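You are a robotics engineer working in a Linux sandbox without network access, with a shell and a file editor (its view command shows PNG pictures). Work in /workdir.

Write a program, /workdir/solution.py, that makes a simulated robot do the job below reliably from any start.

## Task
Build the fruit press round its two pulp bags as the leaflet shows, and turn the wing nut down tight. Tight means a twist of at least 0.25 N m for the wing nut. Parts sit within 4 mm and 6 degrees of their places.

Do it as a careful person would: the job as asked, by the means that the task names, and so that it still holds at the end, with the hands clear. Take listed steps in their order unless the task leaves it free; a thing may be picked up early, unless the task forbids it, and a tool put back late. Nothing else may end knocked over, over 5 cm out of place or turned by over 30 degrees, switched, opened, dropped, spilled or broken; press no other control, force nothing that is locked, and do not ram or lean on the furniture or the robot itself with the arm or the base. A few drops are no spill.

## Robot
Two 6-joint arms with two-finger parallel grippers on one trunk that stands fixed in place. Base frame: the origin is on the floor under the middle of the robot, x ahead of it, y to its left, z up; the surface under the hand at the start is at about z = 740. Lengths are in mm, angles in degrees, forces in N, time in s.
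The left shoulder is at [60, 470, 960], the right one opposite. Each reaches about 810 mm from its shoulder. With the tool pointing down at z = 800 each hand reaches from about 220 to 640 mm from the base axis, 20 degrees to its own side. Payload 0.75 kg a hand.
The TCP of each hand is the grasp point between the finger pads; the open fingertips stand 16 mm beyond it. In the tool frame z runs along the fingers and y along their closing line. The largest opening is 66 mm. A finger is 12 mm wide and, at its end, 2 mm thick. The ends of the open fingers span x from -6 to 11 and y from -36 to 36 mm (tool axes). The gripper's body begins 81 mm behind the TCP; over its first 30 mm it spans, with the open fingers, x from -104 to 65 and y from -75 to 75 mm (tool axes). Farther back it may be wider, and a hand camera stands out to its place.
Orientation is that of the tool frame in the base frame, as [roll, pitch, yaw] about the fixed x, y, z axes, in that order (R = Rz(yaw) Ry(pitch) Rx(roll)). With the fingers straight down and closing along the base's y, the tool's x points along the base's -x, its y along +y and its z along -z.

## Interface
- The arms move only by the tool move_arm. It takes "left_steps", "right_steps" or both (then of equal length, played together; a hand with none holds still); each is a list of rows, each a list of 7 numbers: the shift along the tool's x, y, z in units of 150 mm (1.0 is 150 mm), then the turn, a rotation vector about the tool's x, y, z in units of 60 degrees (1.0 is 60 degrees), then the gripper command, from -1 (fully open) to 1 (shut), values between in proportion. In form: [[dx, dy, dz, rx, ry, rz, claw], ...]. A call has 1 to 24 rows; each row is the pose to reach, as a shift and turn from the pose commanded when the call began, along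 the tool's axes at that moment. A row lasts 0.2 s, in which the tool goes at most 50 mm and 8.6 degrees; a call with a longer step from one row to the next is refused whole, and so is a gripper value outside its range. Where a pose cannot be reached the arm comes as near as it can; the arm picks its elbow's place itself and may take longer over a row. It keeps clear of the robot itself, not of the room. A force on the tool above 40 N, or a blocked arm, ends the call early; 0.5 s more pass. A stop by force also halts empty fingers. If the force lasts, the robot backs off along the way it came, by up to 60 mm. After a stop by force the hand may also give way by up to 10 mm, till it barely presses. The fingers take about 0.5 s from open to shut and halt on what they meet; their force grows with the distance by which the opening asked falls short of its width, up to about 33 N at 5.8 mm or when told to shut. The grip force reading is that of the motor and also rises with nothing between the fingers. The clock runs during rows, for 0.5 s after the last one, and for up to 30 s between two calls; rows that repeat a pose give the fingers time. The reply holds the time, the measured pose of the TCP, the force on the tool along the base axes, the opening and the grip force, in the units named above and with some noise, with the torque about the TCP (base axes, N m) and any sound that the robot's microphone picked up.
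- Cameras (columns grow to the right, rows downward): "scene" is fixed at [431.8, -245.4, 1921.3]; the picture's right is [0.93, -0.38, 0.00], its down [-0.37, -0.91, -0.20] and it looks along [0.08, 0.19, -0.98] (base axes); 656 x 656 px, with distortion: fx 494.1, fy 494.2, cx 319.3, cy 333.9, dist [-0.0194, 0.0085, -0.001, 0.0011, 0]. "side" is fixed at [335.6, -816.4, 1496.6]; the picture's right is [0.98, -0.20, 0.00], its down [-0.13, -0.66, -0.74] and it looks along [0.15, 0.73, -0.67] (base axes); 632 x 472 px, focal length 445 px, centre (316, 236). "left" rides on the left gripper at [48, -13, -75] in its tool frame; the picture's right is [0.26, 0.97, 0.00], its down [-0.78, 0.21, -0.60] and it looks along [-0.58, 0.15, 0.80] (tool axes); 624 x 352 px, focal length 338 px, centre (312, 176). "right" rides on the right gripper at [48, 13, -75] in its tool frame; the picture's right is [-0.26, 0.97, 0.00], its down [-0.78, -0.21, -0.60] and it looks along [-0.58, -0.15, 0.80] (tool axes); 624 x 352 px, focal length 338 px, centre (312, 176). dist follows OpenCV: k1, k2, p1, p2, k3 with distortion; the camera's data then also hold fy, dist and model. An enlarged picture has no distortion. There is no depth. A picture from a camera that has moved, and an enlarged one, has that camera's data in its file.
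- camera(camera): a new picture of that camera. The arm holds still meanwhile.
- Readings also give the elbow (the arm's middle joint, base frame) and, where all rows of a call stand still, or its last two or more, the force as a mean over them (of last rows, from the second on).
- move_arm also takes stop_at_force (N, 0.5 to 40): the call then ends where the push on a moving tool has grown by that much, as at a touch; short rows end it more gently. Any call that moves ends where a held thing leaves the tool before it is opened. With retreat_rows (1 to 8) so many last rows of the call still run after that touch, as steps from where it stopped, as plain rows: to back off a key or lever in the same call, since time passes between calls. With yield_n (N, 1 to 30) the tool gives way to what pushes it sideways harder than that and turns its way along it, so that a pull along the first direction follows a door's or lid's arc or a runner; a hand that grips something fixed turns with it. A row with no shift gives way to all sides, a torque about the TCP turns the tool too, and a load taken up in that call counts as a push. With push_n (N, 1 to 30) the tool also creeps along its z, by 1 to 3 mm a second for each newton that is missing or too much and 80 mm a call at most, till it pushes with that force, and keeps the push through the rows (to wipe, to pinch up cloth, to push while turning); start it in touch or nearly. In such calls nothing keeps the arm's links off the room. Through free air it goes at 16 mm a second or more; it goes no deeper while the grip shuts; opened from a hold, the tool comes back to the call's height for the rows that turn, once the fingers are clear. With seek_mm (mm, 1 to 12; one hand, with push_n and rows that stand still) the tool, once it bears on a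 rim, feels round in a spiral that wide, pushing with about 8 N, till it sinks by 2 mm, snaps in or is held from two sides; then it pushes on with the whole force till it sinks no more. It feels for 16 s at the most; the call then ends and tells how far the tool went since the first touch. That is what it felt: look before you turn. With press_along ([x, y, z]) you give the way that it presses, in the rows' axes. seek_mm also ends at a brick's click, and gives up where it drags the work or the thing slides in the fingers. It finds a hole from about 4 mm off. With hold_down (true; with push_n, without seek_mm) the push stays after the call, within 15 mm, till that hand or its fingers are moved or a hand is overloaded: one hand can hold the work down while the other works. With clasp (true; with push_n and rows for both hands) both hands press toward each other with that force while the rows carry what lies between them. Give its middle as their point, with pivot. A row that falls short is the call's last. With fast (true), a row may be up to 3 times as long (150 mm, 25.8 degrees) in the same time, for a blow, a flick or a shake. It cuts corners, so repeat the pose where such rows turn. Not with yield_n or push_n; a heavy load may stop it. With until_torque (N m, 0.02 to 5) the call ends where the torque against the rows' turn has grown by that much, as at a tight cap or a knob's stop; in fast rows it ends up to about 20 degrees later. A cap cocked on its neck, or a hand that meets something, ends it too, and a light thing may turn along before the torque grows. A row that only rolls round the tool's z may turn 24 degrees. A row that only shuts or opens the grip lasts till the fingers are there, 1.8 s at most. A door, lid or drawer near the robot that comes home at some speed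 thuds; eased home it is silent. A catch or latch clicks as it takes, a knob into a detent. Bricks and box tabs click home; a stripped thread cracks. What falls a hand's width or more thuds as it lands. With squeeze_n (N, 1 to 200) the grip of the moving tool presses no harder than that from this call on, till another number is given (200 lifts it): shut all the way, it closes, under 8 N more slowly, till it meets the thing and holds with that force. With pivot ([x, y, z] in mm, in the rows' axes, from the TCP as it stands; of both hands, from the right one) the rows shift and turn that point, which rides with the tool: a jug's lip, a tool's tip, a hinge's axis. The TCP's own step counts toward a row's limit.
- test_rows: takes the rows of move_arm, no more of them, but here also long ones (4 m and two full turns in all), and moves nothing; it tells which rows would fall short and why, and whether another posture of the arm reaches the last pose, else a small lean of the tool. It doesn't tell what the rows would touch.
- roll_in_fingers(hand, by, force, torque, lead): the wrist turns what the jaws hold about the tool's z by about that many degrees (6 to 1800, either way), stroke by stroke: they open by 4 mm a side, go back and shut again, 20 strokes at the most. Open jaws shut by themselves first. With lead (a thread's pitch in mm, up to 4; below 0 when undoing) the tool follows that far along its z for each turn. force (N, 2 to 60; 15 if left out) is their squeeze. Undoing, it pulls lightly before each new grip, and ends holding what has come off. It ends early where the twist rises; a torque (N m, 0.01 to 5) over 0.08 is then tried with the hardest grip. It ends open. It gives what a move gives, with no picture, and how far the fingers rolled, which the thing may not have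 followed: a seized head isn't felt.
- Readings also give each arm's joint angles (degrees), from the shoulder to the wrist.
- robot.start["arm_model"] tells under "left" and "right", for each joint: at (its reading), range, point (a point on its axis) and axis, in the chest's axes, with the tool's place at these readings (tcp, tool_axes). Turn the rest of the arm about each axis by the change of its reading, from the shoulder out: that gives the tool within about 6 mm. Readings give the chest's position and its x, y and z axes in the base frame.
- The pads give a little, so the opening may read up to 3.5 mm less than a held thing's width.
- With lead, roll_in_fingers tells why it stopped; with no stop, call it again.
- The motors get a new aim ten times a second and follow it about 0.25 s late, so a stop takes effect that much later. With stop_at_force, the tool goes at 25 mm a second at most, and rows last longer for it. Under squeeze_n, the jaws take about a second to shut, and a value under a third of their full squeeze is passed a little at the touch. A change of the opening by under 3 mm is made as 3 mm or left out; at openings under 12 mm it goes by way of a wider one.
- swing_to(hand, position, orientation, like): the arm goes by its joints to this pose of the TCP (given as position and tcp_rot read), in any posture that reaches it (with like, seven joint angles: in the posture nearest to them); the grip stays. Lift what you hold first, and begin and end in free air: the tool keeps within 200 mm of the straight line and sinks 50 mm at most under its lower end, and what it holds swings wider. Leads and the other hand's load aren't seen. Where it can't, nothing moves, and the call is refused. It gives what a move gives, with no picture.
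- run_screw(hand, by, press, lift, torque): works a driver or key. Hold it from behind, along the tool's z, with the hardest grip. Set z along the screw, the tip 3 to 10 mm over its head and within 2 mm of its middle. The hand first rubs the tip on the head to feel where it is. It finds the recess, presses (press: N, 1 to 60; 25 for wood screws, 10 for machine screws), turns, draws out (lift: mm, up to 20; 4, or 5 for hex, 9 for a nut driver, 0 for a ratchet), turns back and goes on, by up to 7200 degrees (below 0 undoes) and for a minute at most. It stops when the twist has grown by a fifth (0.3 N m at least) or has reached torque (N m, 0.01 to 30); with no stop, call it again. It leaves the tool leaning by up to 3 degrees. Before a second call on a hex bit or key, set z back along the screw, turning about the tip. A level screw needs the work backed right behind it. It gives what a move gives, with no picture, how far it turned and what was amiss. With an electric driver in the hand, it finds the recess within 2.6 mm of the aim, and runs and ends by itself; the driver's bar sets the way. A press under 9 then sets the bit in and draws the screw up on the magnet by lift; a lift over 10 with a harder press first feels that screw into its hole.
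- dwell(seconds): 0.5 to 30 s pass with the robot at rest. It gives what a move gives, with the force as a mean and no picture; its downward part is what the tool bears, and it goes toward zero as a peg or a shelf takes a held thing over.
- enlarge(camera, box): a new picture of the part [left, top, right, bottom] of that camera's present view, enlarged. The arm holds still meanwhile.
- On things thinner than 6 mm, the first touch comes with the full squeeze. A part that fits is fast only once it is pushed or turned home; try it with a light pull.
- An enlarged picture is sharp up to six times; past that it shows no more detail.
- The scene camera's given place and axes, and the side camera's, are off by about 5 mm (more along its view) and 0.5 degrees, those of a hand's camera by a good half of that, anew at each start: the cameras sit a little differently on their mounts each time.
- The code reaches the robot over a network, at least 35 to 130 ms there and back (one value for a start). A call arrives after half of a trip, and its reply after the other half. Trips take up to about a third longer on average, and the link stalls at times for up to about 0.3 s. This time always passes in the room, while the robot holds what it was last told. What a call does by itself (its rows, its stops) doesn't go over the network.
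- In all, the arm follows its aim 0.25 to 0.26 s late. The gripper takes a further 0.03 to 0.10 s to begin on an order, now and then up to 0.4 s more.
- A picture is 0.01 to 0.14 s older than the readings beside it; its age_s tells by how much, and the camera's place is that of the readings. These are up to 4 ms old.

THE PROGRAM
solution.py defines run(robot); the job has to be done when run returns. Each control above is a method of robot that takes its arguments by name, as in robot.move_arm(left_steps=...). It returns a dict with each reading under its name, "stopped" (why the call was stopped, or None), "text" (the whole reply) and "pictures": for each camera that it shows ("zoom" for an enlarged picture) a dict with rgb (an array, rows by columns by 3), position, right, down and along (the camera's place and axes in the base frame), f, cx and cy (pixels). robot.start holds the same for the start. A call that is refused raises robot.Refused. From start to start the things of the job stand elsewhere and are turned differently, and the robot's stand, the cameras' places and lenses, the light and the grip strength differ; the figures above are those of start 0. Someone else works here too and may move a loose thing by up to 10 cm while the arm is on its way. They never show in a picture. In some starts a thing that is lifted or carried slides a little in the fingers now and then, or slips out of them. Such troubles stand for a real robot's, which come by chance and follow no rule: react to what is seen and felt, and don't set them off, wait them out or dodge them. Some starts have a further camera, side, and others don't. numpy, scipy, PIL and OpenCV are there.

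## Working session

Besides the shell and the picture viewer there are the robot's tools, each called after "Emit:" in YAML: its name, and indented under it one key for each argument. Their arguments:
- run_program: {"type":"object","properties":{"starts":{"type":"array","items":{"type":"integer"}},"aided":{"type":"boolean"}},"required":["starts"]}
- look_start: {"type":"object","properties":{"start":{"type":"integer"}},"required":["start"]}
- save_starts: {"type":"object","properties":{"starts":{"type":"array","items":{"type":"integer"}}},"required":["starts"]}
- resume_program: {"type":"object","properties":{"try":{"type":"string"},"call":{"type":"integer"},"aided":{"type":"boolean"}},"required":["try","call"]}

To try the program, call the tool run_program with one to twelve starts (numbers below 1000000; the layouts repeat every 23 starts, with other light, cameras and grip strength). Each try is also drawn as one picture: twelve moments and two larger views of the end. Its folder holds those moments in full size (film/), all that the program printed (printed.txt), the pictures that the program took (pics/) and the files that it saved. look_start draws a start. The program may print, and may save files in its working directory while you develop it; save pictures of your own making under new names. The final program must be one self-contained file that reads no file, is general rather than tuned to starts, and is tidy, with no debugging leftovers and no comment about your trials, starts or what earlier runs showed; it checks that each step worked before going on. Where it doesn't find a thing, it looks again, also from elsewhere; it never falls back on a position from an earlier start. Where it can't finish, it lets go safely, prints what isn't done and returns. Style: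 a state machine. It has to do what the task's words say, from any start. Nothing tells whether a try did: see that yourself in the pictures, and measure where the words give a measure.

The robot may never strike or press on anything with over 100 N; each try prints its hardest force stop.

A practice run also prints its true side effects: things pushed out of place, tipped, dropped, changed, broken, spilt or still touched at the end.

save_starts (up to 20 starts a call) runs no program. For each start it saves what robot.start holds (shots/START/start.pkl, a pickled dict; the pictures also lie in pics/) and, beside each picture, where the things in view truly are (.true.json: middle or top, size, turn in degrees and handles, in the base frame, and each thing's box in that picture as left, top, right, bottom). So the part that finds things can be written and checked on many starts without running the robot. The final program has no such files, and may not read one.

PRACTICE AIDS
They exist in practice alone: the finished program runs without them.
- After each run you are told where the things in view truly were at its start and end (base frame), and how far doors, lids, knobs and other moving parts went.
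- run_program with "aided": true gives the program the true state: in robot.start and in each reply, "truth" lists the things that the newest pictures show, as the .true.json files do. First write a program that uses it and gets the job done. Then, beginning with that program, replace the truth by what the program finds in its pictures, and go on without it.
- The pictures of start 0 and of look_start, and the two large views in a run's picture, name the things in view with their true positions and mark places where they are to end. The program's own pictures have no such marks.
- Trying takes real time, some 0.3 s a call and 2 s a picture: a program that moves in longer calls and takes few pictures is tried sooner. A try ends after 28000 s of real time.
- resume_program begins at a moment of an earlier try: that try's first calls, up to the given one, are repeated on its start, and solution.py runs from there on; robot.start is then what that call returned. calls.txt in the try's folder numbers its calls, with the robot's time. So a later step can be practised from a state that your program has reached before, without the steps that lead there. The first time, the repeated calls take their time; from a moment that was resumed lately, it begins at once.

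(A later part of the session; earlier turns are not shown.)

View /workdir/runs/017_start11/film.png

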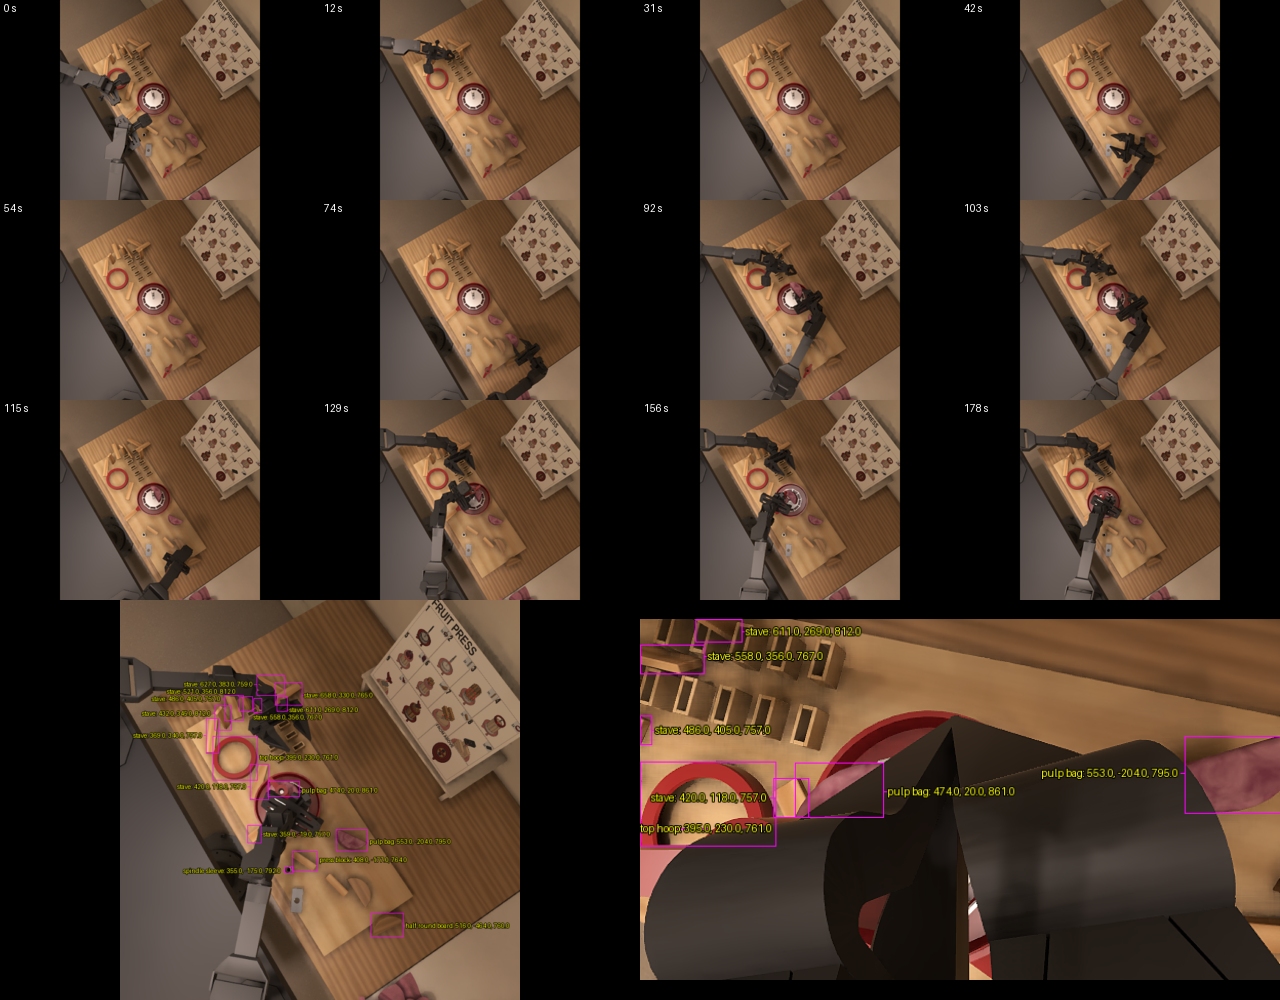

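View /workdir/tmp/a.png

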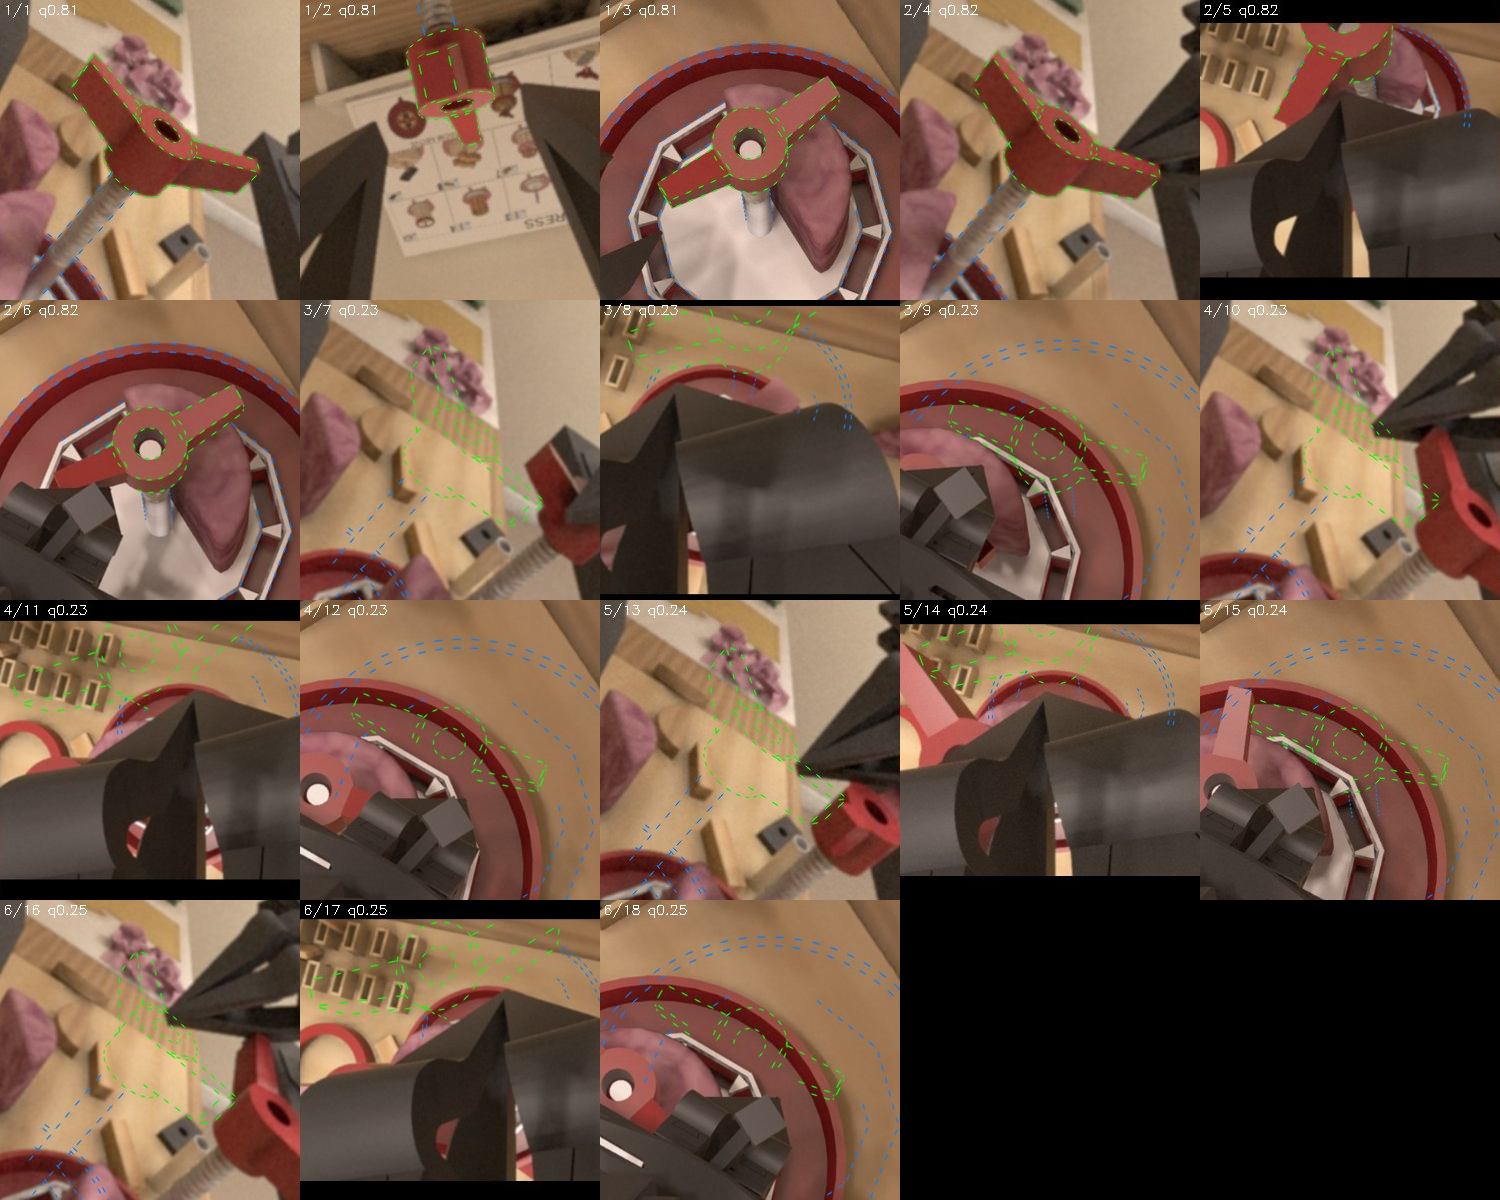

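```bash
cd /workdir; ls; wc -l src/*.py; cat build.sh py; cat src/10_geometry.py src/20_kit.py
```

```text
build.sh
dev.py
devlog.py
devstarts.py
dv.py
exp1.py
exp2.py
exp3.py
exp4.py
exp5.py
exp6.py
exp_arm.py
exp_arm2.py
exp_ba.py
exp_ba2.py
exp_fit.py
fv.py
kin.py
lg
lib.py
mock.py
mock0.py
off.py
pics
py
runs
shots
solution.py
src
start0
tmp
tools_mont.py
tools_sub.py
  275 src/10_geometry.py
   40 src/20_kit.py
  104 src/25_parts.py
  343 src/30_vision.py
  136 src/35_finder.py
  202 src/40_arm_model.py
  192 src/45_arm.py
  323 src/50_planner.py
   20 src/55_leaflet.py
  142 src/60_cell.py
  143 src/70_skills.py
  102 src/80_machine.py
 2022 total
#!/bin/bash
# usage: build.sh [extra dev files]; lib.py = the sources alone, solution.py = sources + extras
cd /workdir; cat src/*.py > lib.py; cat lib.py "$@" > solution.py
#!/bin/bash
export OMP_NUM_THREADS=1 OPENBLAS_NUM_THREADS=1 PYTHONPATH=$PYTHONPATH:/workdir
cd /workdir; cat src/*.py > lib.py.$$ && mv lib.py.$$ lib.py; exec python "$@"
"""Builds the fruit press round its two pulp bags and turns the wing nut down tight.

Lengths are in mm and angles in degrees. The world frame has its z along the
spindle, its x away from the spout, and the heights of the robot's base frame.
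A pose is a 4 x 4 matrix; most functions also take stacks of poses.
"""
import enum
import functools
import itertools

import cv2
import numpy as np
from scipy.spatial import ConvexHull
from scipy.spatial.transform import Rotation

X, Y, Z = np.eye(3)


class Trouble(Exception):
    """A step did not work out."""


# ---------------------------------------------------------------- poses

def unit(v):
    v = np.asarray(v, float)
    return v / (np.linalg.norm(v, axis=-1, keepdims=True) + 1e-12)


def rot(v):
    """Rotation matrices for rotation vectors."""
    v = np.radians(np.asarray(v, float))
    angle = np.linalg.norm(v, axis=-1)[..., None, None]
    K = np.zeros(v.shape + (3,))
    K[..., 2, 1], K[..., 0, 2], K[..., 1, 0] = v[..., 0], v[..., 1], v[..., 2]
    K = K - K.swapaxes(-1, -2)
    return np.eye(3) + np.sinc(angle / np.pi) * K + np.sinc(angle / (2 * np.pi)) ** 2 / 2 * (K @ K)


def pose(R=np.eye(3), p=(0, 0, 0)):
    R, p = np.asarray(R, float), np.asarray(p, float)
    T = np.zeros(np.broadcast_shapes(R.shape[:-2], p.shape[:-1]) + (4, 4))
    T[..., :3, :3], T[..., :3, 3], T[..., 3, 3] = R, p, 1
    return T


def shift(p):
    return pose(p=p)


def turn(axis, angle):
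    return pose(rot(np.multiply.outer(angle, axis)))


def inv(T):
    R = T[..., :3, :3].swapaxes(-1, -2)
    return pose(R, -(R @ T[..., :3, 3:])[..., 0])


def motion(d):
    """The pose for six numbers: a shift and a rotation vector."""
    d = np.asarray(d, float)
    return pose(rot(d[..., 3:]), d[..., :3])


def twist(T):
    """The six numbers of a pose; the inverse of motion."""
    v = Rotation.from_matrix(T[..., :3, :3].reshape(-1, 3, 3)).as_rotvec(degrees=True)
    return np.concatenate([T[..., :3, 3], v.reshape(T.shape[:-2] + (3,))], -1)


def apply(T, points):
    return points @ T[..., :3, :3].swapaxes(-1, -2) + T[..., None, :3, 3]


def heading(angle):
    angle = np.radians(angle)
    return np.stack([np.cos(angle), np.sin(angle), 0 * angle], -1)


def angle_between(a, b):
    return np.degrees(np.arccos(np.clip((unit(a) * unit(b)).sum(-1), -1, 1)))


def between(A, B, parts):
    """Poses on the straight way from A to B."""
    return A @ motion(np.multiply.outer(parts, twist(inv(A) @ B)))


def spread(sigmas):
    return np.diag(np.square(np.asarray(sigmas, float)))


def carried(covariance, T):
    """The covariance of a small motion of the frame T, told in the frame in which T is given."""
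    A = np.kron(np.eye(2), T[:3, :3])
    A[:3, 3:] = np.radians(np.cross(T[:3, 3], T[:3, :3].T).T)
    return A @ covariance @ A.T


# ---------------------------------------------------------------- shapes

class Solids:
    """Convex bodies, each given by its planes and its corners, with a ball that holds it."""
    PLANES, CORNERS = 16, 28

    def __init__(self, planes=np.zeros((0, PLANES, 4)), corners=np.zeros((0, CORNERS, 3)), margin=0.0):
        self.planes, self.corners = planes, corners
        middle = (corners.min(1) + corners.max(1)) / 2
        radius = np.linalg.norm(corners - middle[:, None], axis=2).max(1, initial=0)
        self.balls = np.c_[middle, radius + 2 * max(margin, 3)]
        self.sides = 1 + np.c_[(planes[:, 1:] == planes[:, :1]).all(2), np.ones(len(planes), bool)].argmax(1)

    @classmethod
    def hull(cls, points):
        planes = np.unique(ConvexHull(points).equations.round(4), axis=0)
        assert len(planes) <= cls.PLANES and len(points) <= cls.CORNERS
        return cls(np.resize(planes, (1, cls.PLANES, 4)), np.resize(points, (1, cls.CORNERS, 3)).astype(float))

    @classmethod
    def prism(cls, outline, low, high):
        return cls.hull(prism(outline, low, high))

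    @classmethod
    def box(cls, xs, ys, zs):
        return cls.hull(list(itertools.product(xs, ys, zs)))

    @classmethod
    def union(cls, many):
        many = [cls(), *many]
        return cls(np.concatenate([s.planes for s in many]), np.concatenate([s.corners for s in many]))

    def __add__(self, other):
        return Solids.union([self, other])

    def at(self, T):
        return Solids(self.planes @ inv(T), apply(T, self.corners))

    def grown(self, margin):
        return Solids(self.planes - [0, 0, 0, margin], self.corners, margin)

    def distance(self, points, reach=60.0):
        """How far points lie outside of the bodies (below zero: inside), up to reach."""
        return self.gap(points, 0.0, reach)

    def gap(self, points, radii, most):
        """How far balls about the points are from the bodies, up to most."""
        result = np.broadcast_to(radii + most, points.shape[:-1]).astype(np.float32).ravel()
        columns = np.ones((4, len(result)), np.float32)
        columns[:3] = points.reshape(-1, 3).T
        apart = np.maximum(columns[:3].min(1, initial=1e6) - self.balls[:, :3],
                           self.balls[:, :3] - columns[:3].max(1, initial=-1e6))
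        near = np.linalg.norm(np.maximum(apart, 0), axis=1) < self.balls[:, 3] + np.max(radii) + most
        for planes, sides in zip(self.planes[near].astype(np.float32), self.sides[near]):
            np.minimum(result, (planes[:sides] @ columns).max(0), out=result)
        return result.reshape(points.shape[:-1]) - radii

    def hide(self, points, eye):
        """Which of the points cannot be seen from the eye."""
        rays = points - eye
        length = np.linalg.norm(rays, axis=1, keepdims=True)
        towards = self.balls[:, :3] - eye
        along = rays / length @ towards.T
        radius = self.balls[:, 3]
        ray, body = np.nonzero(((towards ** 2).sum(1) - along ** 2 < radius ** 2)
                               & (along > -radius) & (along < length + radius))
        planes = self.planes[body]
        start = planes[..., :3] @ eye + planes[..., 3]
        rate = (planes[..., :3] @ rays[ray][..., None])[..., 0] + 1e-9
        crossing = -start / rate
        enter = np.where(rate < 0, crossing, 0).max(1, initial=0)
        leave = np.where(rate > 0, crossing, 1).min(1, initial=1)
        hidden = np.zeros(len(points), bool)
        hidden[ray[enter < leave]] = True
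        return hidden


class Edges:
    """Short stretches of edge: middle, half the stretch, and the normals of the faces that meet there."""

    def __init__(self, table):
        self.table = np.reshape(table, (-1, 4, 3))
        self.points, self.halves, self.first, self.second = self.table.swapaxes(0, 1)
        self.sharp = (self.first * self.second).sum(1) < 0.9

    @classmethod
    def line(cls, a, b, first, second, step=7.0):
        a, b = np.asarray(a, float), np.asarray(b, float)
        count = max(1, round(np.linalg.norm(b - a) / step))
        half = (b - a) / count / 2
        return cls([(a + (2 * i + 1) * half, half, first, second) for i in range(count)])

    @classmethod
    def hull(cls, points, step=7.0):
        hull = ConvexHull(points)
        normals = hull.equations[:, :3]
        return cls.union([cls.line(*hull.points[np.delete(hull.simplices[i], k)], normals[i], normals[j], step)
                          for (i, k), j in np.ndenumerate(hull.neighbors)
                          if j > i and normals[i] @ normals[j] < 0.999])

    @classmethod
    def wall(cls, outline, low, high, rims="top foot sides", step=7.0):
        """The edges of an upright wall; its outline runs anticlockwise, or clockwise round a hole."""
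        corners = np.c_[outline, np.zeros(len(outline))]
        after = np.roll(corners, -1, 0)
        normals = unit(np.cross(after - corners, Z))
        lines = []
        for a, b, normal, before in zip(corners, after, normals, np.roll(normals, 1, 0)):
            if "top" in rims:
                lines.append(cls.line(a + high * Z, b + high * Z, Z, normal, step))
            if "foot" in rims:
                lines.append(cls.line(a + low * Z, b + low * Z, -Z, normal, step))
            if "sides" in rims:
                lines.append(cls.line(a + low * Z, a + high * Z, before, normal, step))
        return cls.union(lines)

    @classmethod
    def union(cls, many):
        return cls(np.concatenate([e.table for e in many]))

    def __add__(self, other):
        return Edges.union([self, other])

    def __getitem__(self, which):
        return Edges(self.table[which])

    def __len__(self):
        return len(self.table)

    def at(self, T):
        table = self.table @ T[:3, :3].T
        table[:, 0] += T[:3, 3]
        return Edges(table)

    def facing(self, eye):
        """Which stretches show as a line from the eye, or from each of a stack of eyes."""
        a = eye @ self.first.T > (self.points * self.first).sum(1)
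        b = eye @ self.second.T > (self.points * self.second).sum(1)
        return (a != b) | (a & self.sharp)


def circle(radius, count=32):
    return radius * heading(np.arange(count) * 360 / count)[:, :2]


def oblong(x, y):
    return np.array([(x, y), (-x, y), (-x, -y), (x, -y)]) / 2


def prism(outline, low, high):
    return np.array([(x, y, z) for x, y in outline for z in (low, high)])


def ring(inner, outer, low, high, count):
    """The convex pieces of a ring."""
    a, b = circle(inner, count), circle(outer, count)
    return [prism([a[i - 1], a[i], b[i], b[i - 1]], low, high) for i in range(count)]


def skin(pieces, count):
    """Points spread over the outside of some convex pieces, with their normals."""
    hulls = [ConvexHull(piece) for piece in pieces]
    corners = np.concatenate([hull.points[hull.simplices] for hull in hulls])
    normals = np.concatenate([hull.equations[:, :3] for hull in hulls])
    areas = np.linalg.norm(np.cross(corners[:, 1] - corners[:, 0], corners[:, 2] - corners[:, 0]), axis=1)
    faces = np.searchsorted(np.cumsum(areas), (np.arange(count) + 0.5) / count * areas.sum())
    points = (np.random.default_rng(0).dirichlet(np.ones(3), count)[:, None] @ corners[faces])[:, 0]
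    outside = Solids.union(map(Solids.hull, pieces)).distance(points + 0.5 * normals[faces]) > 0.2
    return points[outside], normals[faces][outside]


def segment(radius, cut, count=14):
    """The outline of a disc beyond a straight cut, about its own middle, with the round side toward x."""
    end = np.degrees(np.arccos(cut / radius))
    return radius * heading(np.linspace(-end, end, count))[:, :2] - [(radius + cut) / 2, 0]


# ---------------------------------------------------------------- the kit

TABLE, MAT, RACK = 740.0, 752.0, 776.0
RING, FLOOR, SLOT_FLOOR, SPINDLE_TOP = 819.0, 819.0, 795.0, 982.0
MAT_OUTLINE = oblong(330, 860) + [-50, 0]
SOCKETS = [oblong(39.4, 19.2) + [38.2 + x, 258.2 + y] for x in (-33, 33) for y in range(-92, 93, 46)]


def decagon(apothem):
    return circle(apothem / np.cos(np.radians(18)), 10)


PRESS = Solids.union([
    Solids.prism(circle(106, 14), 780, 809),
    Solids.prism(decagon(67.8), 800, RING - 1),
    Solids.prism(oblong(28, 30) + [-116, 0], 785, 803),
    *(Solids.prism(circle(11, 8) + 92 * heading(a)[:2], MAT, 785) for a in (60, 180, 300)),
])
SPINDLE = Solids.prism(circle(7.2, 12), FLOOR, SPINDLE_TOP)
GROUND = Solids.box((-255, 600), (-590, 590), (TABLE - 40, TABLE)) + Solids.prism(MAT_OUTLINE, TABLE - 10, MAT)
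RACK_SOLID = Solids.union(Solids.prism(outline, MAT - 10, RACK) for outline in SOCKETS)
BENCH = GROUND + RACK_SOLID
STANDS = PRESS + SPINDLE + RACK_SOLID
FIXTURES = STANDS + GROUND

PRESS_EDGES = Edges.union([
    Edges.wall(decagon(67.8), 0, RING, "top"),
    Edges.wall(decagon(52.6), 0, RING - 1.3, "top"),
    Edges.wall(circle(104, 64), 0, 809, "top", 12),
    Edges.wall(circle(99, 64)[::-1], 0, 809, "top", 12),
    Edges.wall(circle(7, 24), FLOOR + 10, SPINDLE_TOP - 4, "sides", 10),
])
BENCH_EDGES = Edges.union([
    Edges.wall(MAT_OUTLINE, 0, MAT, "top", 16),
    *(Edges.wall(outline, 0, RACK, "top", 14) for outline in SOCKETS),
])
LANDMARKS = PRESS_EDGES + BENCH_EDGES
TABLE_EDGES = Edges.wall(oblong(900, 1180) + [195, 0], 0, TABLE, "top", 30)
```

```bash
cd /workdir; cat src/25_parts.py src/30_vision.py
```

```text
# ---------------------------------------------------------------- the loose parts

class Kind:
    """A sort of part, in a frame about its middle whose z is up in the finished press.

    shape: its convex pieces and its visible edges. weight: in kg. tint: ranges of redness and yellowness
    next to wood. rests: the directions that may point up. twins: the turns that leave it as it is.
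    pinches: where the jaws can take it, each as closing line, middle, width and merit.
    """

    def __init__(self, name, count, shape, weight, tint, rests, twins, pinches):
        self.name, self.count, self.weight, self.pinches = name, count, weight, pinches
        self.tint, self.twins = np.array(tint), np.array(twins)
        pieces, self.edges = shape
        self.solids = Solids.union(map(Solids.hull, pieces))
        self.core = self.solids.grown(-0.8 if len(pieces) > 1 else -3.5)
        self.points, self.normals = skin(pieces, 240)
        self.corners = np.unique(np.concatenate(pieces), axis=0)
        self.outline = np.vstack([self.corners, self.edges.points[::max(1, len(self.edges) // 44)]])
        self.dots = np.vstack([self.outline, self.points[::2]])
        self.rests = [self.resting(unit(up)) for up in rests]

    def resting(self, up):
        """The pose in which the part lies on the mat with that side up."""
        R = Rotation.align_vectors([Z], [up])[0].as_matrix()
        return pose(R, (MAT - (self.corners @ up).min()) * Z)

    def matches(self, view, points):
        """Which of the points show this kind's colour in a view."""
        tints = view.colours(points)[:, None, 1:] - view.wood
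        return ((tints > self.tint[:, ::2]) & (tints < self.tint[:, 1::2])).all(2).any(1)


def spins(count, *flips):
    """The turns about z, and the half turns about other axes, that leave a shape as it is."""
    return [turn(Z, 360 * i / count) @ flip
            for flip in (np.eye(4), *(turn(axis, 180) for axis in flips)) for i in range(count)]


def plain(outline, height, rounding):
    """A prism; its rounded edges make it look smaller than it is."""
    piece = prism(outline, -height / 2, height / 2)
    return [piece], Edges.hull(piece * (1 - np.asarray(rounding) / np.ptp(piece, axis=0)))


def bore(radius, low, high, count=12):
    return Edges.wall(circle(radius, count)[::-1], low, high, "top foot")


def sleeve_shape():
    return ring(8, 9.6, -40, 40, 8), Edges.wall(circle(9.4, 16), -40, 40, step=12) + bore(8, -40, 40, 16)


def hoop_shape():
    edges = Edges.wall(circle(71.6, 40), -9.5, 9.5, step=12) + bore(55.8, 5, 9.5, 40)
    return ring(55.8, 72, -9.5, 9.5, 20), edges


def plate_shape():
    pieces, edges = plain(oblong(72, 34), 12, (0.2, 0.2, 0.8))
    return pieces, edges + Edges.wall(circle(8.5, 12)[::-1], 0, 5.6, "top") + Edges.wall(circle(8.5, 12), -5.6, 0, "foot")


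def nut_shape():
    wing = np.array([(x, s * y, z) for x, y, *zs in ((14, 7.2, -7.3, 12.6), (45, 4.9, 7.3, 23))
                     for z in zs for s in (1, -1)])
    pieces = [prism(circle(17, 14), -13, 13), wing, wing * [-1, -1, 1]]
    edges = Edges.union([Edges.wall(circle(17, 20), -13, 13), bore(7.5, -13, 13, 10), *map(Edges.hull, pieces[1:])])
    return pieces, edges[Solids.union(map(Solids.hull, pieces)).distance(edges.points) > -1]


def across_segment(radius, cut, ys, zs):
    """Pinches from the flat to the round side of a segment."""
    widths = [np.sqrt(radius ** 2 - max(abs(y) - 5, 0) ** 2) - cut for y in ys]
    return [(X, ((width + cut - radius) / 2, y, z), width, -abs(y) / 12) for y, width in zip(ys, widths) for z in zs]


WOOD, MIRROR = [(-0.25, 0.25, -0.14, 1)], [(-1, 0.2, -1, 1)]
RED, PULP, IRON = [(0.28, 2, -1, 1), (-0.2, 2, -1, -0.14)], [(-0.08, 0.7, -1, -0.14)], [(-1, 0.0, -1, -0.11)]

SLEEVE = Kind("sleeve", 1, sleeve_shape(), 0.03, MIRROR, [Z, X], spins(18, X),
              [(X, (0, 0, z), 19, 0) for z in (0, 16, 30)])
STAVE = Kind("stave", 10, plain(oblong(10, 30), 120, 1.05), 0.025, WOOD,
             [X, Z, Y, (1, 0, 1.1), (0, 1, 1.2)], spins(2, X),
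             [(Y, (0, 0, z), 30, merit) for z, merit in ((0, 0), (25, 0), (42, 0), (52, 0), (55, -1))]
             + [(X, (0, y, z), 10, -y / 10) for y in (0, 8) for z in (0, 25, 42, 52)])
HOOP = Kind("hoop", 1, hoop_shape(), 0.12, RED, [Z], spins(24),
            [(X, (63.9, 0, z), 16.2, merit) for z, merit in ((-2, 0), (2, -1.5))])
BAG = Kind("bag", 2, plain(segment(50.9, 11.9), 86, (0.7, 3.4, 5.6)), 0.15, PULP, [Z, X, -X], spins(1, X),
           across_segment(50.9, 11.9, (0, 12, -12, 18, -18, 24, -24), (0, 20, 31)))
BOARD = Kind("board", 2, plain(segment(51.7, 8.5), 22, (0.8, 1, 1.1)), 0.05, WOOD,
             [Z, (0.45, 0, 1), (-0.45, 0, 1), (0, 0.45, 1), (0, -0.45, 1)], spins(1, X),
             across_segment(51.7, 8.5, (0, 12, -12, 18, -18, 24, -24), (0, 5))
             + [(Z, (x, y, 0), 22, -1) for x, y in ((10, 0), (-11, 0), (-11, 36), (2, 25))])
BLOCK = Kind("block", 2, plain(oblong(22, 80), 24, 0.8), 0.03, WOOD, [Z, Y], spins(2, X),
             [(axis, y * Y + side * np.cross(axis, Y), width, -y / 30)
              for axis, width in ((X, 22), (Z, 24)) for y in (0, 18, 31) for side in (0, 4)])
PLATE = Kind("plate", 1, plate_shape(), 0.15, IRON, [Z], spins(2, X),
             [(Y, (x, 0, 0), 34, -x / 15) for x in (0, 14, 27)] + [(Z, (26, 0, 0), 12, -2)])
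NUT = Kind("nut", 1, nut_shape(), 0.1, RED, [Z, Y, -Z, (0.4, 0, 1), (0, 0.4, 1)], spins(2),
           [(Y, (0, 0, z), 34, 0) for z in (-5, 0, 5)] + [(Y, (33, 0, 10), 12, -2), (Z, (0, 11, 0), 26, -1)])
KINDS = (HOOP, BAG, NUT, PLATE, BOARD, BLOCK, SLEEVE, STAVE)


# ---------------------------------------------------------------- pictures

MIX = np.array([[0.33, 0.34, 0.33], [1.2, -1.2, 0], [0, 0.7, -0.7]], np.float32)


def shades(colours):
    """Log brightness, redness and yellowness; a change of light or colour cast only shifts them."""
    return np.log(colours) @ MIX.T


def edginess(slope):
    return slope ** 2 / (slope ** 2 + 0.03 ** 2)


def camera_pose(picture):
    u, _, v = np.linalg.svd(np.column_stack([picture[k] for k in ("right", "down", "along")]))
    return pose(u @ v, picture["position"])


class View:
    """A picture with its camera's pose in the world, that pose's covariance, and the robot's bodies that cover it."""
    BINS = 8

    def __init__(self, image, T, focal, centre, cover=Solids()):
        self.image, self.T, self.focal, self.cover = image, T, focal, cover
        self.doubt = np.zeros((6, 6))
        self.centre = np.asarray(centre, float)
        self.size = np.array(image.shape[1::-1])
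        self.maps = {}

    @classmethod
    def of(cls, picture, T, cover=Solids()):
        image = cv2.GaussianBlur(picture["rgb"].astype(np.float32), (0, 0), 0.7) + 12
        return cls(image, T, picture["f"], (picture["cx"] - 0.5, picture["cy"] - 0.5), cover)

    @classmethod
    def overhead(cls, views, xs, ys, scale=1.3):
        """Pictures taken from one spot, joined into one that looks straight down on a part of the bench."""
        T = pose(np.diag([1, -1, -1]), views[0].eye)
        size = (int((xs[1] - xs[0]) * scale), int((ys[1] - ys[0]) * scale))
        focal = scale * (T[2, 3] - MAT)
        centre = (scale * (T[0, 3] - xs[0]), scale * (ys[1] - T[1, 3]))
        joined = cls(np.zeros((size[1], size[0], 3), np.float32), T, focal, centre, views[0].cover)
        filled = np.zeros(size[::-1], bool)
        for view in views:
            H = joined.lens @ T[:3, :3].T @ view.T[:3, :3] @ np.linalg.inv(view.lens)
            image = cv2.warpPerspective(view.image, H, size, borderMode=cv2.BORDER_REPLICATE)
            inside = np.pad(np.ones(view.size[::-1] - 6, np.uint8), 3)
            inside = cv2.warpPerspective(inside, H, size, flags=cv2.INTER_NEAREST) > 0
            shared = inside & filled
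            if shared.sum() > 500:
                image *= np.median((joined.image[shared] / image[shared])[::7], axis=0)
            joined.image[inside & ~filled] = image[inside & ~filled]
            filled |= inside
        joined.image[~filled] = joined.image[filled][::50].mean(0)
        return joined

    @property
    def eye(self):
        return self.T[:3, 3]

    @property
    def lens(self):
        return np.array([[self.focal, 0, self.centre[0]], [0, self.focal, self.centre[1]], [0, 0, 1]])

    def project(self, points):
        local = (points - self.eye) @ self.T[:3, :3]
        return self.focal * local[..., :2] / np.maximum(local[..., 2:], 1e-3) + self.centre

    def on_level(self, pixels, height):
        """The points at a height that the pixels show."""
        rays = np.concatenate([(pixels - self.centre) / self.focal, np.ones(pixels.shape[:-1] + (1,))], -1)
        rays = rays @ self.T[:3, :3].T
        return self.eye + rays * ((height - self.eye[2]) / rays[..., 2])[..., None]

    def inside(self, pixels, border=3):
        return ((pixels > border) & (pixels < self.size - 1 - border)).all(-1)

    def sees(self, point, cover=Solids()):
        return self.inside(self.project(point)) and not (self.cover + cover).hide(point[None], self.eye)[0]

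    def wood(self):
        """The redness and yellowness of the bench's wood in this picture."""
        tints = shades(self.image[::8, ::8]).reshape(-1, 3)[:, 1:]
        return np.median(tints[tints[:, 1] > np.percentile(tints[:, 1], 60)], axis=0)

    def shown(self, edges, cover=Solids()):
        """Which of the edges (world frame) are in the picture and not hidden."""
        good = edges.facing(self.eye) & self.inside(self.project(edges.points))
        good[good] = ~(self.cover + cover).hide(edges.points[good], self.eye)
        return good

    def colours(self, points):
        pixels = np.clip(self.project(points).round().astype(int), 0, self.size - 1)
        return shades(self.image[pixels[..., 1], pixels[..., 0]])

    def edge_map(self, level):
        """Edge strength for each direction, shrunk by 2 ** level and widened by one of its cells."""
        if not self.maps:
            image = cv2.transform(cv2.log(self.image), MIX)
            gx, gy = (cv2.Sobel(image, -1, i, 1 - i, scale=1 / 8) for i in (1, 0))
            xx, xy, yy = (cv2.GaussianBlur(cv2.transform(m, np.ones((1, 3), np.float32)), (0, 0), 0.8)
                          for m in (gx * gx, gx * gy, gy * gy))
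            slope = np.sqrt(cv2.magnitude(xx - yy, 2 * xy))
            across = cv2.phase(xx - yy, 2 * xy) / 2
            v, u = np.indices(slope.shape, np.float32)
            du, dv = np.cos(across), np.sin(across)
            crest = (slope > 0.008) & (slope >= np.maximum(cv2.remap(slope, u + du, v + dv, cv2.INTER_LINEAR),
                                                           cv2.remap(slope, u - du, v - dv, cv2.INTER_LINEAR)))
            off = np.abs((across[crest][:, None] * self.BINS / np.pi - np.arange(self.BINS)) % self.BINS
                         - self.BINS / 2)
            thin = np.zeros(slope.shape + (self.BINS,), np.uint8)
            thin[crest] = 255 * edginess(slope[crest])[:, None] * np.clip(2.4 - 2 * off, 0, 1)
            self.maps["thin"] = thin
        if level not in self.maps:
            cell = 2 ** level
            pooled = cv2.dilate(self.maps["thin"], np.ones((cell, cell)), anchor=(0, 0))[::cell, ::cell]
            wide = cv2.dilate(pooled, np.ones((3, 3)))
            soft = cv2.addWeighted(wide, 0.75, cv2.blur(wide, (3, 3)), 0.25, 0)
            self.maps[level] = cv2.addWeighted(soft, 1.0, cv2.blur(wide, (11, 11)), -0.5, 0)
        return self.maps[level]

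    def trace(self, edges, poses, own_side):
        """Column, row and direction of each stretch at each pose, and whether it shows."""
        P = (self.lens @ (inv(self.T) @ poses)[:, :3]).astype(np.float32)
        u, v, w = (P[:, :, :3] @ edges.points.T.astype(np.float32) + P[:, :, 3:]).swapaxes(0, 1)
        du, dv, dw = (P[:, :, :3] @ edges.halves.T.astype(np.float32)).swapaxes(0, 1)
        w = np.maximum(w, 1e-3)
        u, v = u / w, v / w
        way = np.rint(np.arctan2(dv - v * dw, du - u * dw) * (self.BINS / np.pi)).astype(int) % self.BINS
        facing = edges.facing(apply(inv(poses), self.eye[None])[:, 0]) if own_side else np.ones(u.shape, bool)
        return u, v, way, facing

    def rate(self, edges, poses, slack, own_side=False):
        """Summed edge strength and number of stretches for each pose of the edges, to within slack mm."""
        depth = np.linalg.norm(apply(poses[0], edges.points).mean(0) - self.eye)
        level = int(np.clip(round(np.log2(slack * self.focal / depth / 1.5)), 0, 4))
        u, v, way, good = self.trace(edges, poses, own_side)
        good &= (u > 0) & (v > 0) & (u < self.size[0] - 1) & (v < self.size[1] - 1)
        u, v = ((c * good + 0.5).astype(int) >> level for c in (u, v))
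        return (self.edge_map(level)[v, u, way] * good).sum(1) / 255, good.sum(1)

    def scan(self, edges, poses, most, known=Solids(), level=2, tile=48):
        """Slides the edges, in each of the poses, over this overhead view; gives the best matches.
        Edges of known bodies count little."""
        cell, pad, height = 2 ** level, 160 >> level, poses[0, 2, 3]
        table = self.edge_map(level)
        rows, columns = table.shape[:2]
        places = self.on_level((np.mgrid[:columns, :rows].T + 0.5) * cell - 0.5, height)
        table = table >> 2 * self.covered(known, cell)[:rows, :columns, None]
        planes = np.pad(np.moveaxis(table, 2, 0), ((0, 1), (pad, pad + tile), (pad, pad + tile)))
        windows = np.lib.stride_tricks.sliding_window_view(np.ascontiguousarray(planes), (tile, tile), (1, 2))
        best, which = np.zeros((2, rows + tile, columns + tile), np.float32)
        for row, column in itertools.product(range(0, rows, tile), range(0, columns, tile)):
            middle = np.minimum([row + tile // 2, column + tile // 2], [rows - 1, columns - 1])
            u, v, way, good = self.trace(edges, shift(places[tuple(middle)] * [1, 1, 0]) @ poses, True)
            pick = np.argsort(~good, axis=1, kind="stable")[:, :good.sum(1).max()]
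            u, v, way, good = (np.take_along_axis(a, pick, 1) for a in (u, v, way, good))
            u, v = ((c + 0.5).astype(int) >> level for c in (u, v))
            total = windows[np.where(good, way, self.BINS), v - middle[0] + row + pad,
                            u - middle[1] + column + pad].sum(1, dtype=np.uint16)
            score = total / (255 * good.sum(1) + 500).astype(np.float32)[:, None, None]
            best[row:row + tile, column:column + tile] = score.max(0)
            which[row:row + tile, column:column + tile] = score.argmax(0)
        smooth = cv2.GaussianBlur(best[:rows, :columns], (0, 0), 0.7)
        v, u = np.nonzero((smooth == cv2.dilate(smooth, np.ones((5, 5)))) & (smooth > 0.12))
        order = np.argsort(-smooth[v, u])[:most]
        v, u = v[order], u[order]
        return shift(places[v, u] * [1, 1, 0]) @ poses[which[v, u].astype(int)]

    def covered(self, solids, cell):
        """A mask, shrunk by cell, of what the bodies cover in the picture."""
        mask = np.zeros(self.size[::-1] // cell + 1, np.uint8)
        for corners in solids.corners:
            outline = cv2.convexHull(np.rint((self.project(corners) + 0.5) / cell - 0.5).astype(np.int32))
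            cv2.fillConvexPoly(mask, outline, 1)
        return cv2.dilate(mask, np.ones((3, 3)))

    def probe(self, edges, slack):
        """For each stretch (world frame): its normal in the picture, the offset in pixels of the likeliest
        edge along that normal, and how clear that edge is."""
        middle = self.project(edges.points)
        half = self.project(edges.points + edges.halves) - middle
        normal = unit(half[:, ::-1] * [1, -1])
        slack = np.maximum(slack * self.focal / np.linalg.norm(edges.points - self.eye, axis=1), 1.0)[:, None]
        reach = int(min(2.2 * slack.max(), 30)) + 2
        steps = np.arange(-reach, reach + 1.0)
        grid = (middle[:, None, None] + np.linspace(-0.7, 0.7, 4)[:, None, None] * half[:, None, None]
                + steps[:, None] * normal[:, None, None]).astype(np.float32).reshape(len(middle), -1, 2)
        strip = cv2.remap(self.image, grid, None, cv2.INTER_LINEAR, borderMode=cv2.BORDER_REPLICATE)
        strip = strip.reshape(len(middle), 4, -1, 3).sum(1)
        change = (strip[:, 2:] - strip[:, :-2]) / strip.mean(1, keepdims=True) @ MIX.T
        slope = np.sqrt(np.einsum("ijk,ijk->ij", change, change)) / 2
        low, mid, high = slope[:, :-2], slope[:, 1:-1], slope[:, 2:]
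        offset = steps[2:-2] + np.clip((high - low) / (4 * mid - 2 * low - 2 * high + 1e-9), -0.5, 0.5)
        clear = edginess(mid) * ((mid >= low) & (mid >= high))
        best = np.arange(len(middle)), (clear * mid ** 0.25 * np.exp(-0.5 * (offset / slack) ** 2)).argmax(1)
        return normal, offset[best], clear[best] * np.exp(-0.5 * (offset[best] / slack[:, 0]) ** 2)


class Fit:
    """Moves a set of edges until they lie on the edges in some views.

    The pose is frame @ motion(d) @ inv(frame) @ start, where d has the given covariance beforehand.
    """

    def __init__(self, edges, start, views, frame, covariance, cover=Solids(), body=Solids()):
        self.edges, self.views, self.frame, self.covariance = edges, views, frame, covariance
        self.cover, self.body = cover, body
        self.local = inv(frame) @ start
        self.prior = np.linalg.inv(covariance)
        self.d, self.information = np.zeros(6), np.zeros((6, 6))
        self.support = self.count = 0.0

    @property
    def pose(self):
        return self.frame @ motion(self.d) @ self.local

    @property
    def quality(self):
        return self.support / (self.count + 2)

    @property
    def merit(self):
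        return self.support - 0.25 * self.count - 0.3 * self.d @ self.prior @ self.d

    @property
    def doubt(self):
        """The covariance of d that is left after the fit."""
        return np.linalg.inv(self.information + self.prior)

    def seen(self, least=3):
        T = self.pose
        placed, cover = self.edges.at(T), self.cover + self.body.at(T)
        pairs = [(view, self.edges[view.shown(placed, cover)]) for view in self.views]
        return [(view, edges) for view, edges in pairs if len(edges) >= least]

    def search(self, slacks, count=600, keep=4):
        """Random trials that close in on the best poses; gives a few distinct values of d."""
        random = np.random.default_rng(0)
        root = np.linalg.cholesky(self.covariance)
        seen = [(view, edges[::1 + len(edges) // 160]) for view, edges in self.seen()]
        total = sum(len(edges) for _, edges in seen) + 1
        trials = np.vstack([np.linalg.solve(root, self.d), random.normal(size=(3 * count, 6))])
        for slack, scatter in zip(slacks, (0.4, 0.25, 0.15, 0.08, 0.05)):
            poses = self.frame @ motion(trials @ root.T) @ self.local
            score = sum((view.rate(edges, poses, slack)[0] / total for view, edges in seen),
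                        -0.003 * (trials ** 2).sum(1))
            elite = trials[np.argsort(-score)[:24]]
            trials = np.vstack([elite, np.repeat(elite, count // 24, 0)])
            trials[24:] += scatter * random.normal(size=trials[24:].shape) * (random.random(trials[24:].shape) < 0.6)
        places = apply(self.frame @ motion(elite @ root.T) @ self.local, self.edges.points[::7])
        chosen = []
        for i, place in enumerate(places):
            if all(np.abs(place - places[j]).max() > 2 * slacks[-1] for j in chosen):
                chosen.append(i)
        return elite[chosen[:keep]] @ root.T

    def linearise(self, view, edges, d, slack):
        """The normal equations for one view, with its summed edge strength."""
        F = self.frame @ motion(d)
        placed = edges.at(F @ self.local)
        normal, offset, weight = view.probe(placed, slack)
        ray = (placed.points - view.eye) @ view.T[:3, :3]
        scale = view.focal / ray[:, 2]
        push = np.c_[normal, -(normal * ray[:, :2]).sum(1) / ray[:, 2]] @ view.T[:3, :3].T * scale[:, None]
        push, lever = push @ self.frame[:3, :3], (placed.points - F[:3, 3]) @ self.frame[:3, :3]
        J = np.hstack([push, np.radians(np.cross(lever, push))])
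        weighted = J.T * (weight / (0.5 ** 2 + (0.25 * scale) ** 2) / 4)
        return weighted @ J, weighted @ offset, weight.sum()

    def refine(self, slacks):
        """Gauss-Newton steps on the offsets to the nearest edges, with a search width for each step.
        Each view may stray from the others as far as its camera's pose is in doubt."""
        strays = {view: np.zeros(6) for view in self.views}
        doubts = {view: carried(view.doubt, inv(self.frame) @ view.T) for view in self.views}
        for step, slack in enumerate(slacks):
            if step % 3 == 0:
                seen = self.seen()
            terms, self.support, self.count = {}, 0.0, sum(len(edges) for _, edges in seen)
            for view, edges in seen:
                H, g, support = self.linearise(view, edges, self.d + strays[view], slack)
                K = np.linalg.inv(np.eye(6) + H @ doubts[view])
                terms[view] = K @ H, K @ (g + H @ strays[view])
                self.support += support
            self.information = sum((H for H, _ in terms.values()), np.zeros((6, 6)))
            change = np.linalg.solve(self.information + self.prior, sum(g for _, g in terms.values()) - self.prior @ self.d)
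            self.d = self.d + change
            strays.update({view: doubts[view] @ (g - H @ change) for view, (H, g) in terms.items()})
        return self

    def solve(self, coarse, fine=(3, 2, 1.4, 1, 0.7, 0.5, 0.5), count=600, keep=4):
        """Searches coarsely, refines each find, and keeps the best."""
        results = []
        for self.d in [self.d, *self.search(coarse, count, keep)]:
            self.refine(fine)
            results.append((self.merit, self.d, self.information, self.support, self.count))
        _, self.d, self.information, self.support, self.count = max(results, key=lambda r: r[0])
        return self

    def shake(self, rounds=4):
        """Tries poses that the edges hardly tell from this one, and keeps the best."""
        values, vectors = np.linalg.eigh(self.doubt)
        best = (self.merit, self.d, self.information, self.support, self.count)
        for i, step in itertools.islice(itertools.product((5, 4, 3), (-12, 12)), rounds):
            self.d = best[1] + step * np.sqrt(values[i]) * vectors[:, i]
            self.refine((2.5, 2, 1.4, 1, 0.7, 0.5))
            if self.merit > best[0]:
                best = (self.merit, self.d, self.information, self.support, self.count)
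        _, self.d, self.information, self.support, self.count = best
        return self


def locate_camera(view, cover=Solids()):
    """Corrects a view's pose by the fixed things that it shows; gives the fit, or None if it is not clear."""
    doubt, view.doubt = view.doubt, np.zeros((6, 6))
    covariance = 2 * doubt + spread([0.7] * 3 + [0.2] * 3)
    reach = np.linalg.norm(view.eye - MAT * Z)
    blur = np.sqrt(np.trace(covariance[:3, :3]) + np.trace(covariance[3:, 3:]) * (np.radians(reach) / 2) ** 2)
    fit = Fit(LANDMARKS, np.eye(4), [view], view.T, covariance, cover, FIXTURES.grown(-0.8))
    if blur > 8:
        fit.solve([s for s in (12, 8, 5, 3, 2) if s < blur], (4, 3, 2, 2, 1.4, 1, 1, 0.7, 0.5), 1200, 8).shake()
    else:
        fit.solve((3, 2), count=240, keep=2)
    if fit.quality < 0.6 or fit.count < 25:
        view.doubt = doubt
        return None
    view.T, view.doubt = inv(fit.pose) @ view.T, fit.doubt
    return fit


def find_kit(picture):
    """The base frame's pose in the world, from a picture of the scene camera."""
    view = View.overhead([View.of(picture, camera_pose(picture))], (150, 1000), (-800, 800), 0.7)
    rim = Edges.union(Edges.wall(circle(radius, 40), 0, 0, "top", 20) for radius in (104, 69))
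    centres = view.scan(rim, shift([812 * Z]), 5, level=0, tile=200)[:, :3, 3] * [1, 1, 0]
    poses = (shift(centres)[:, None] @ turn(Z, np.arange(0, 360, 1.0))).reshape(-1, 4, 4)
    if not len(poses):
        raise Trouble("the press is not in view")
    return inv(poses[view.rate(LANDMARKS[LANDMARKS.first[:, 2] > 0.9][::3], poses, 4)[0].argmax()])
```

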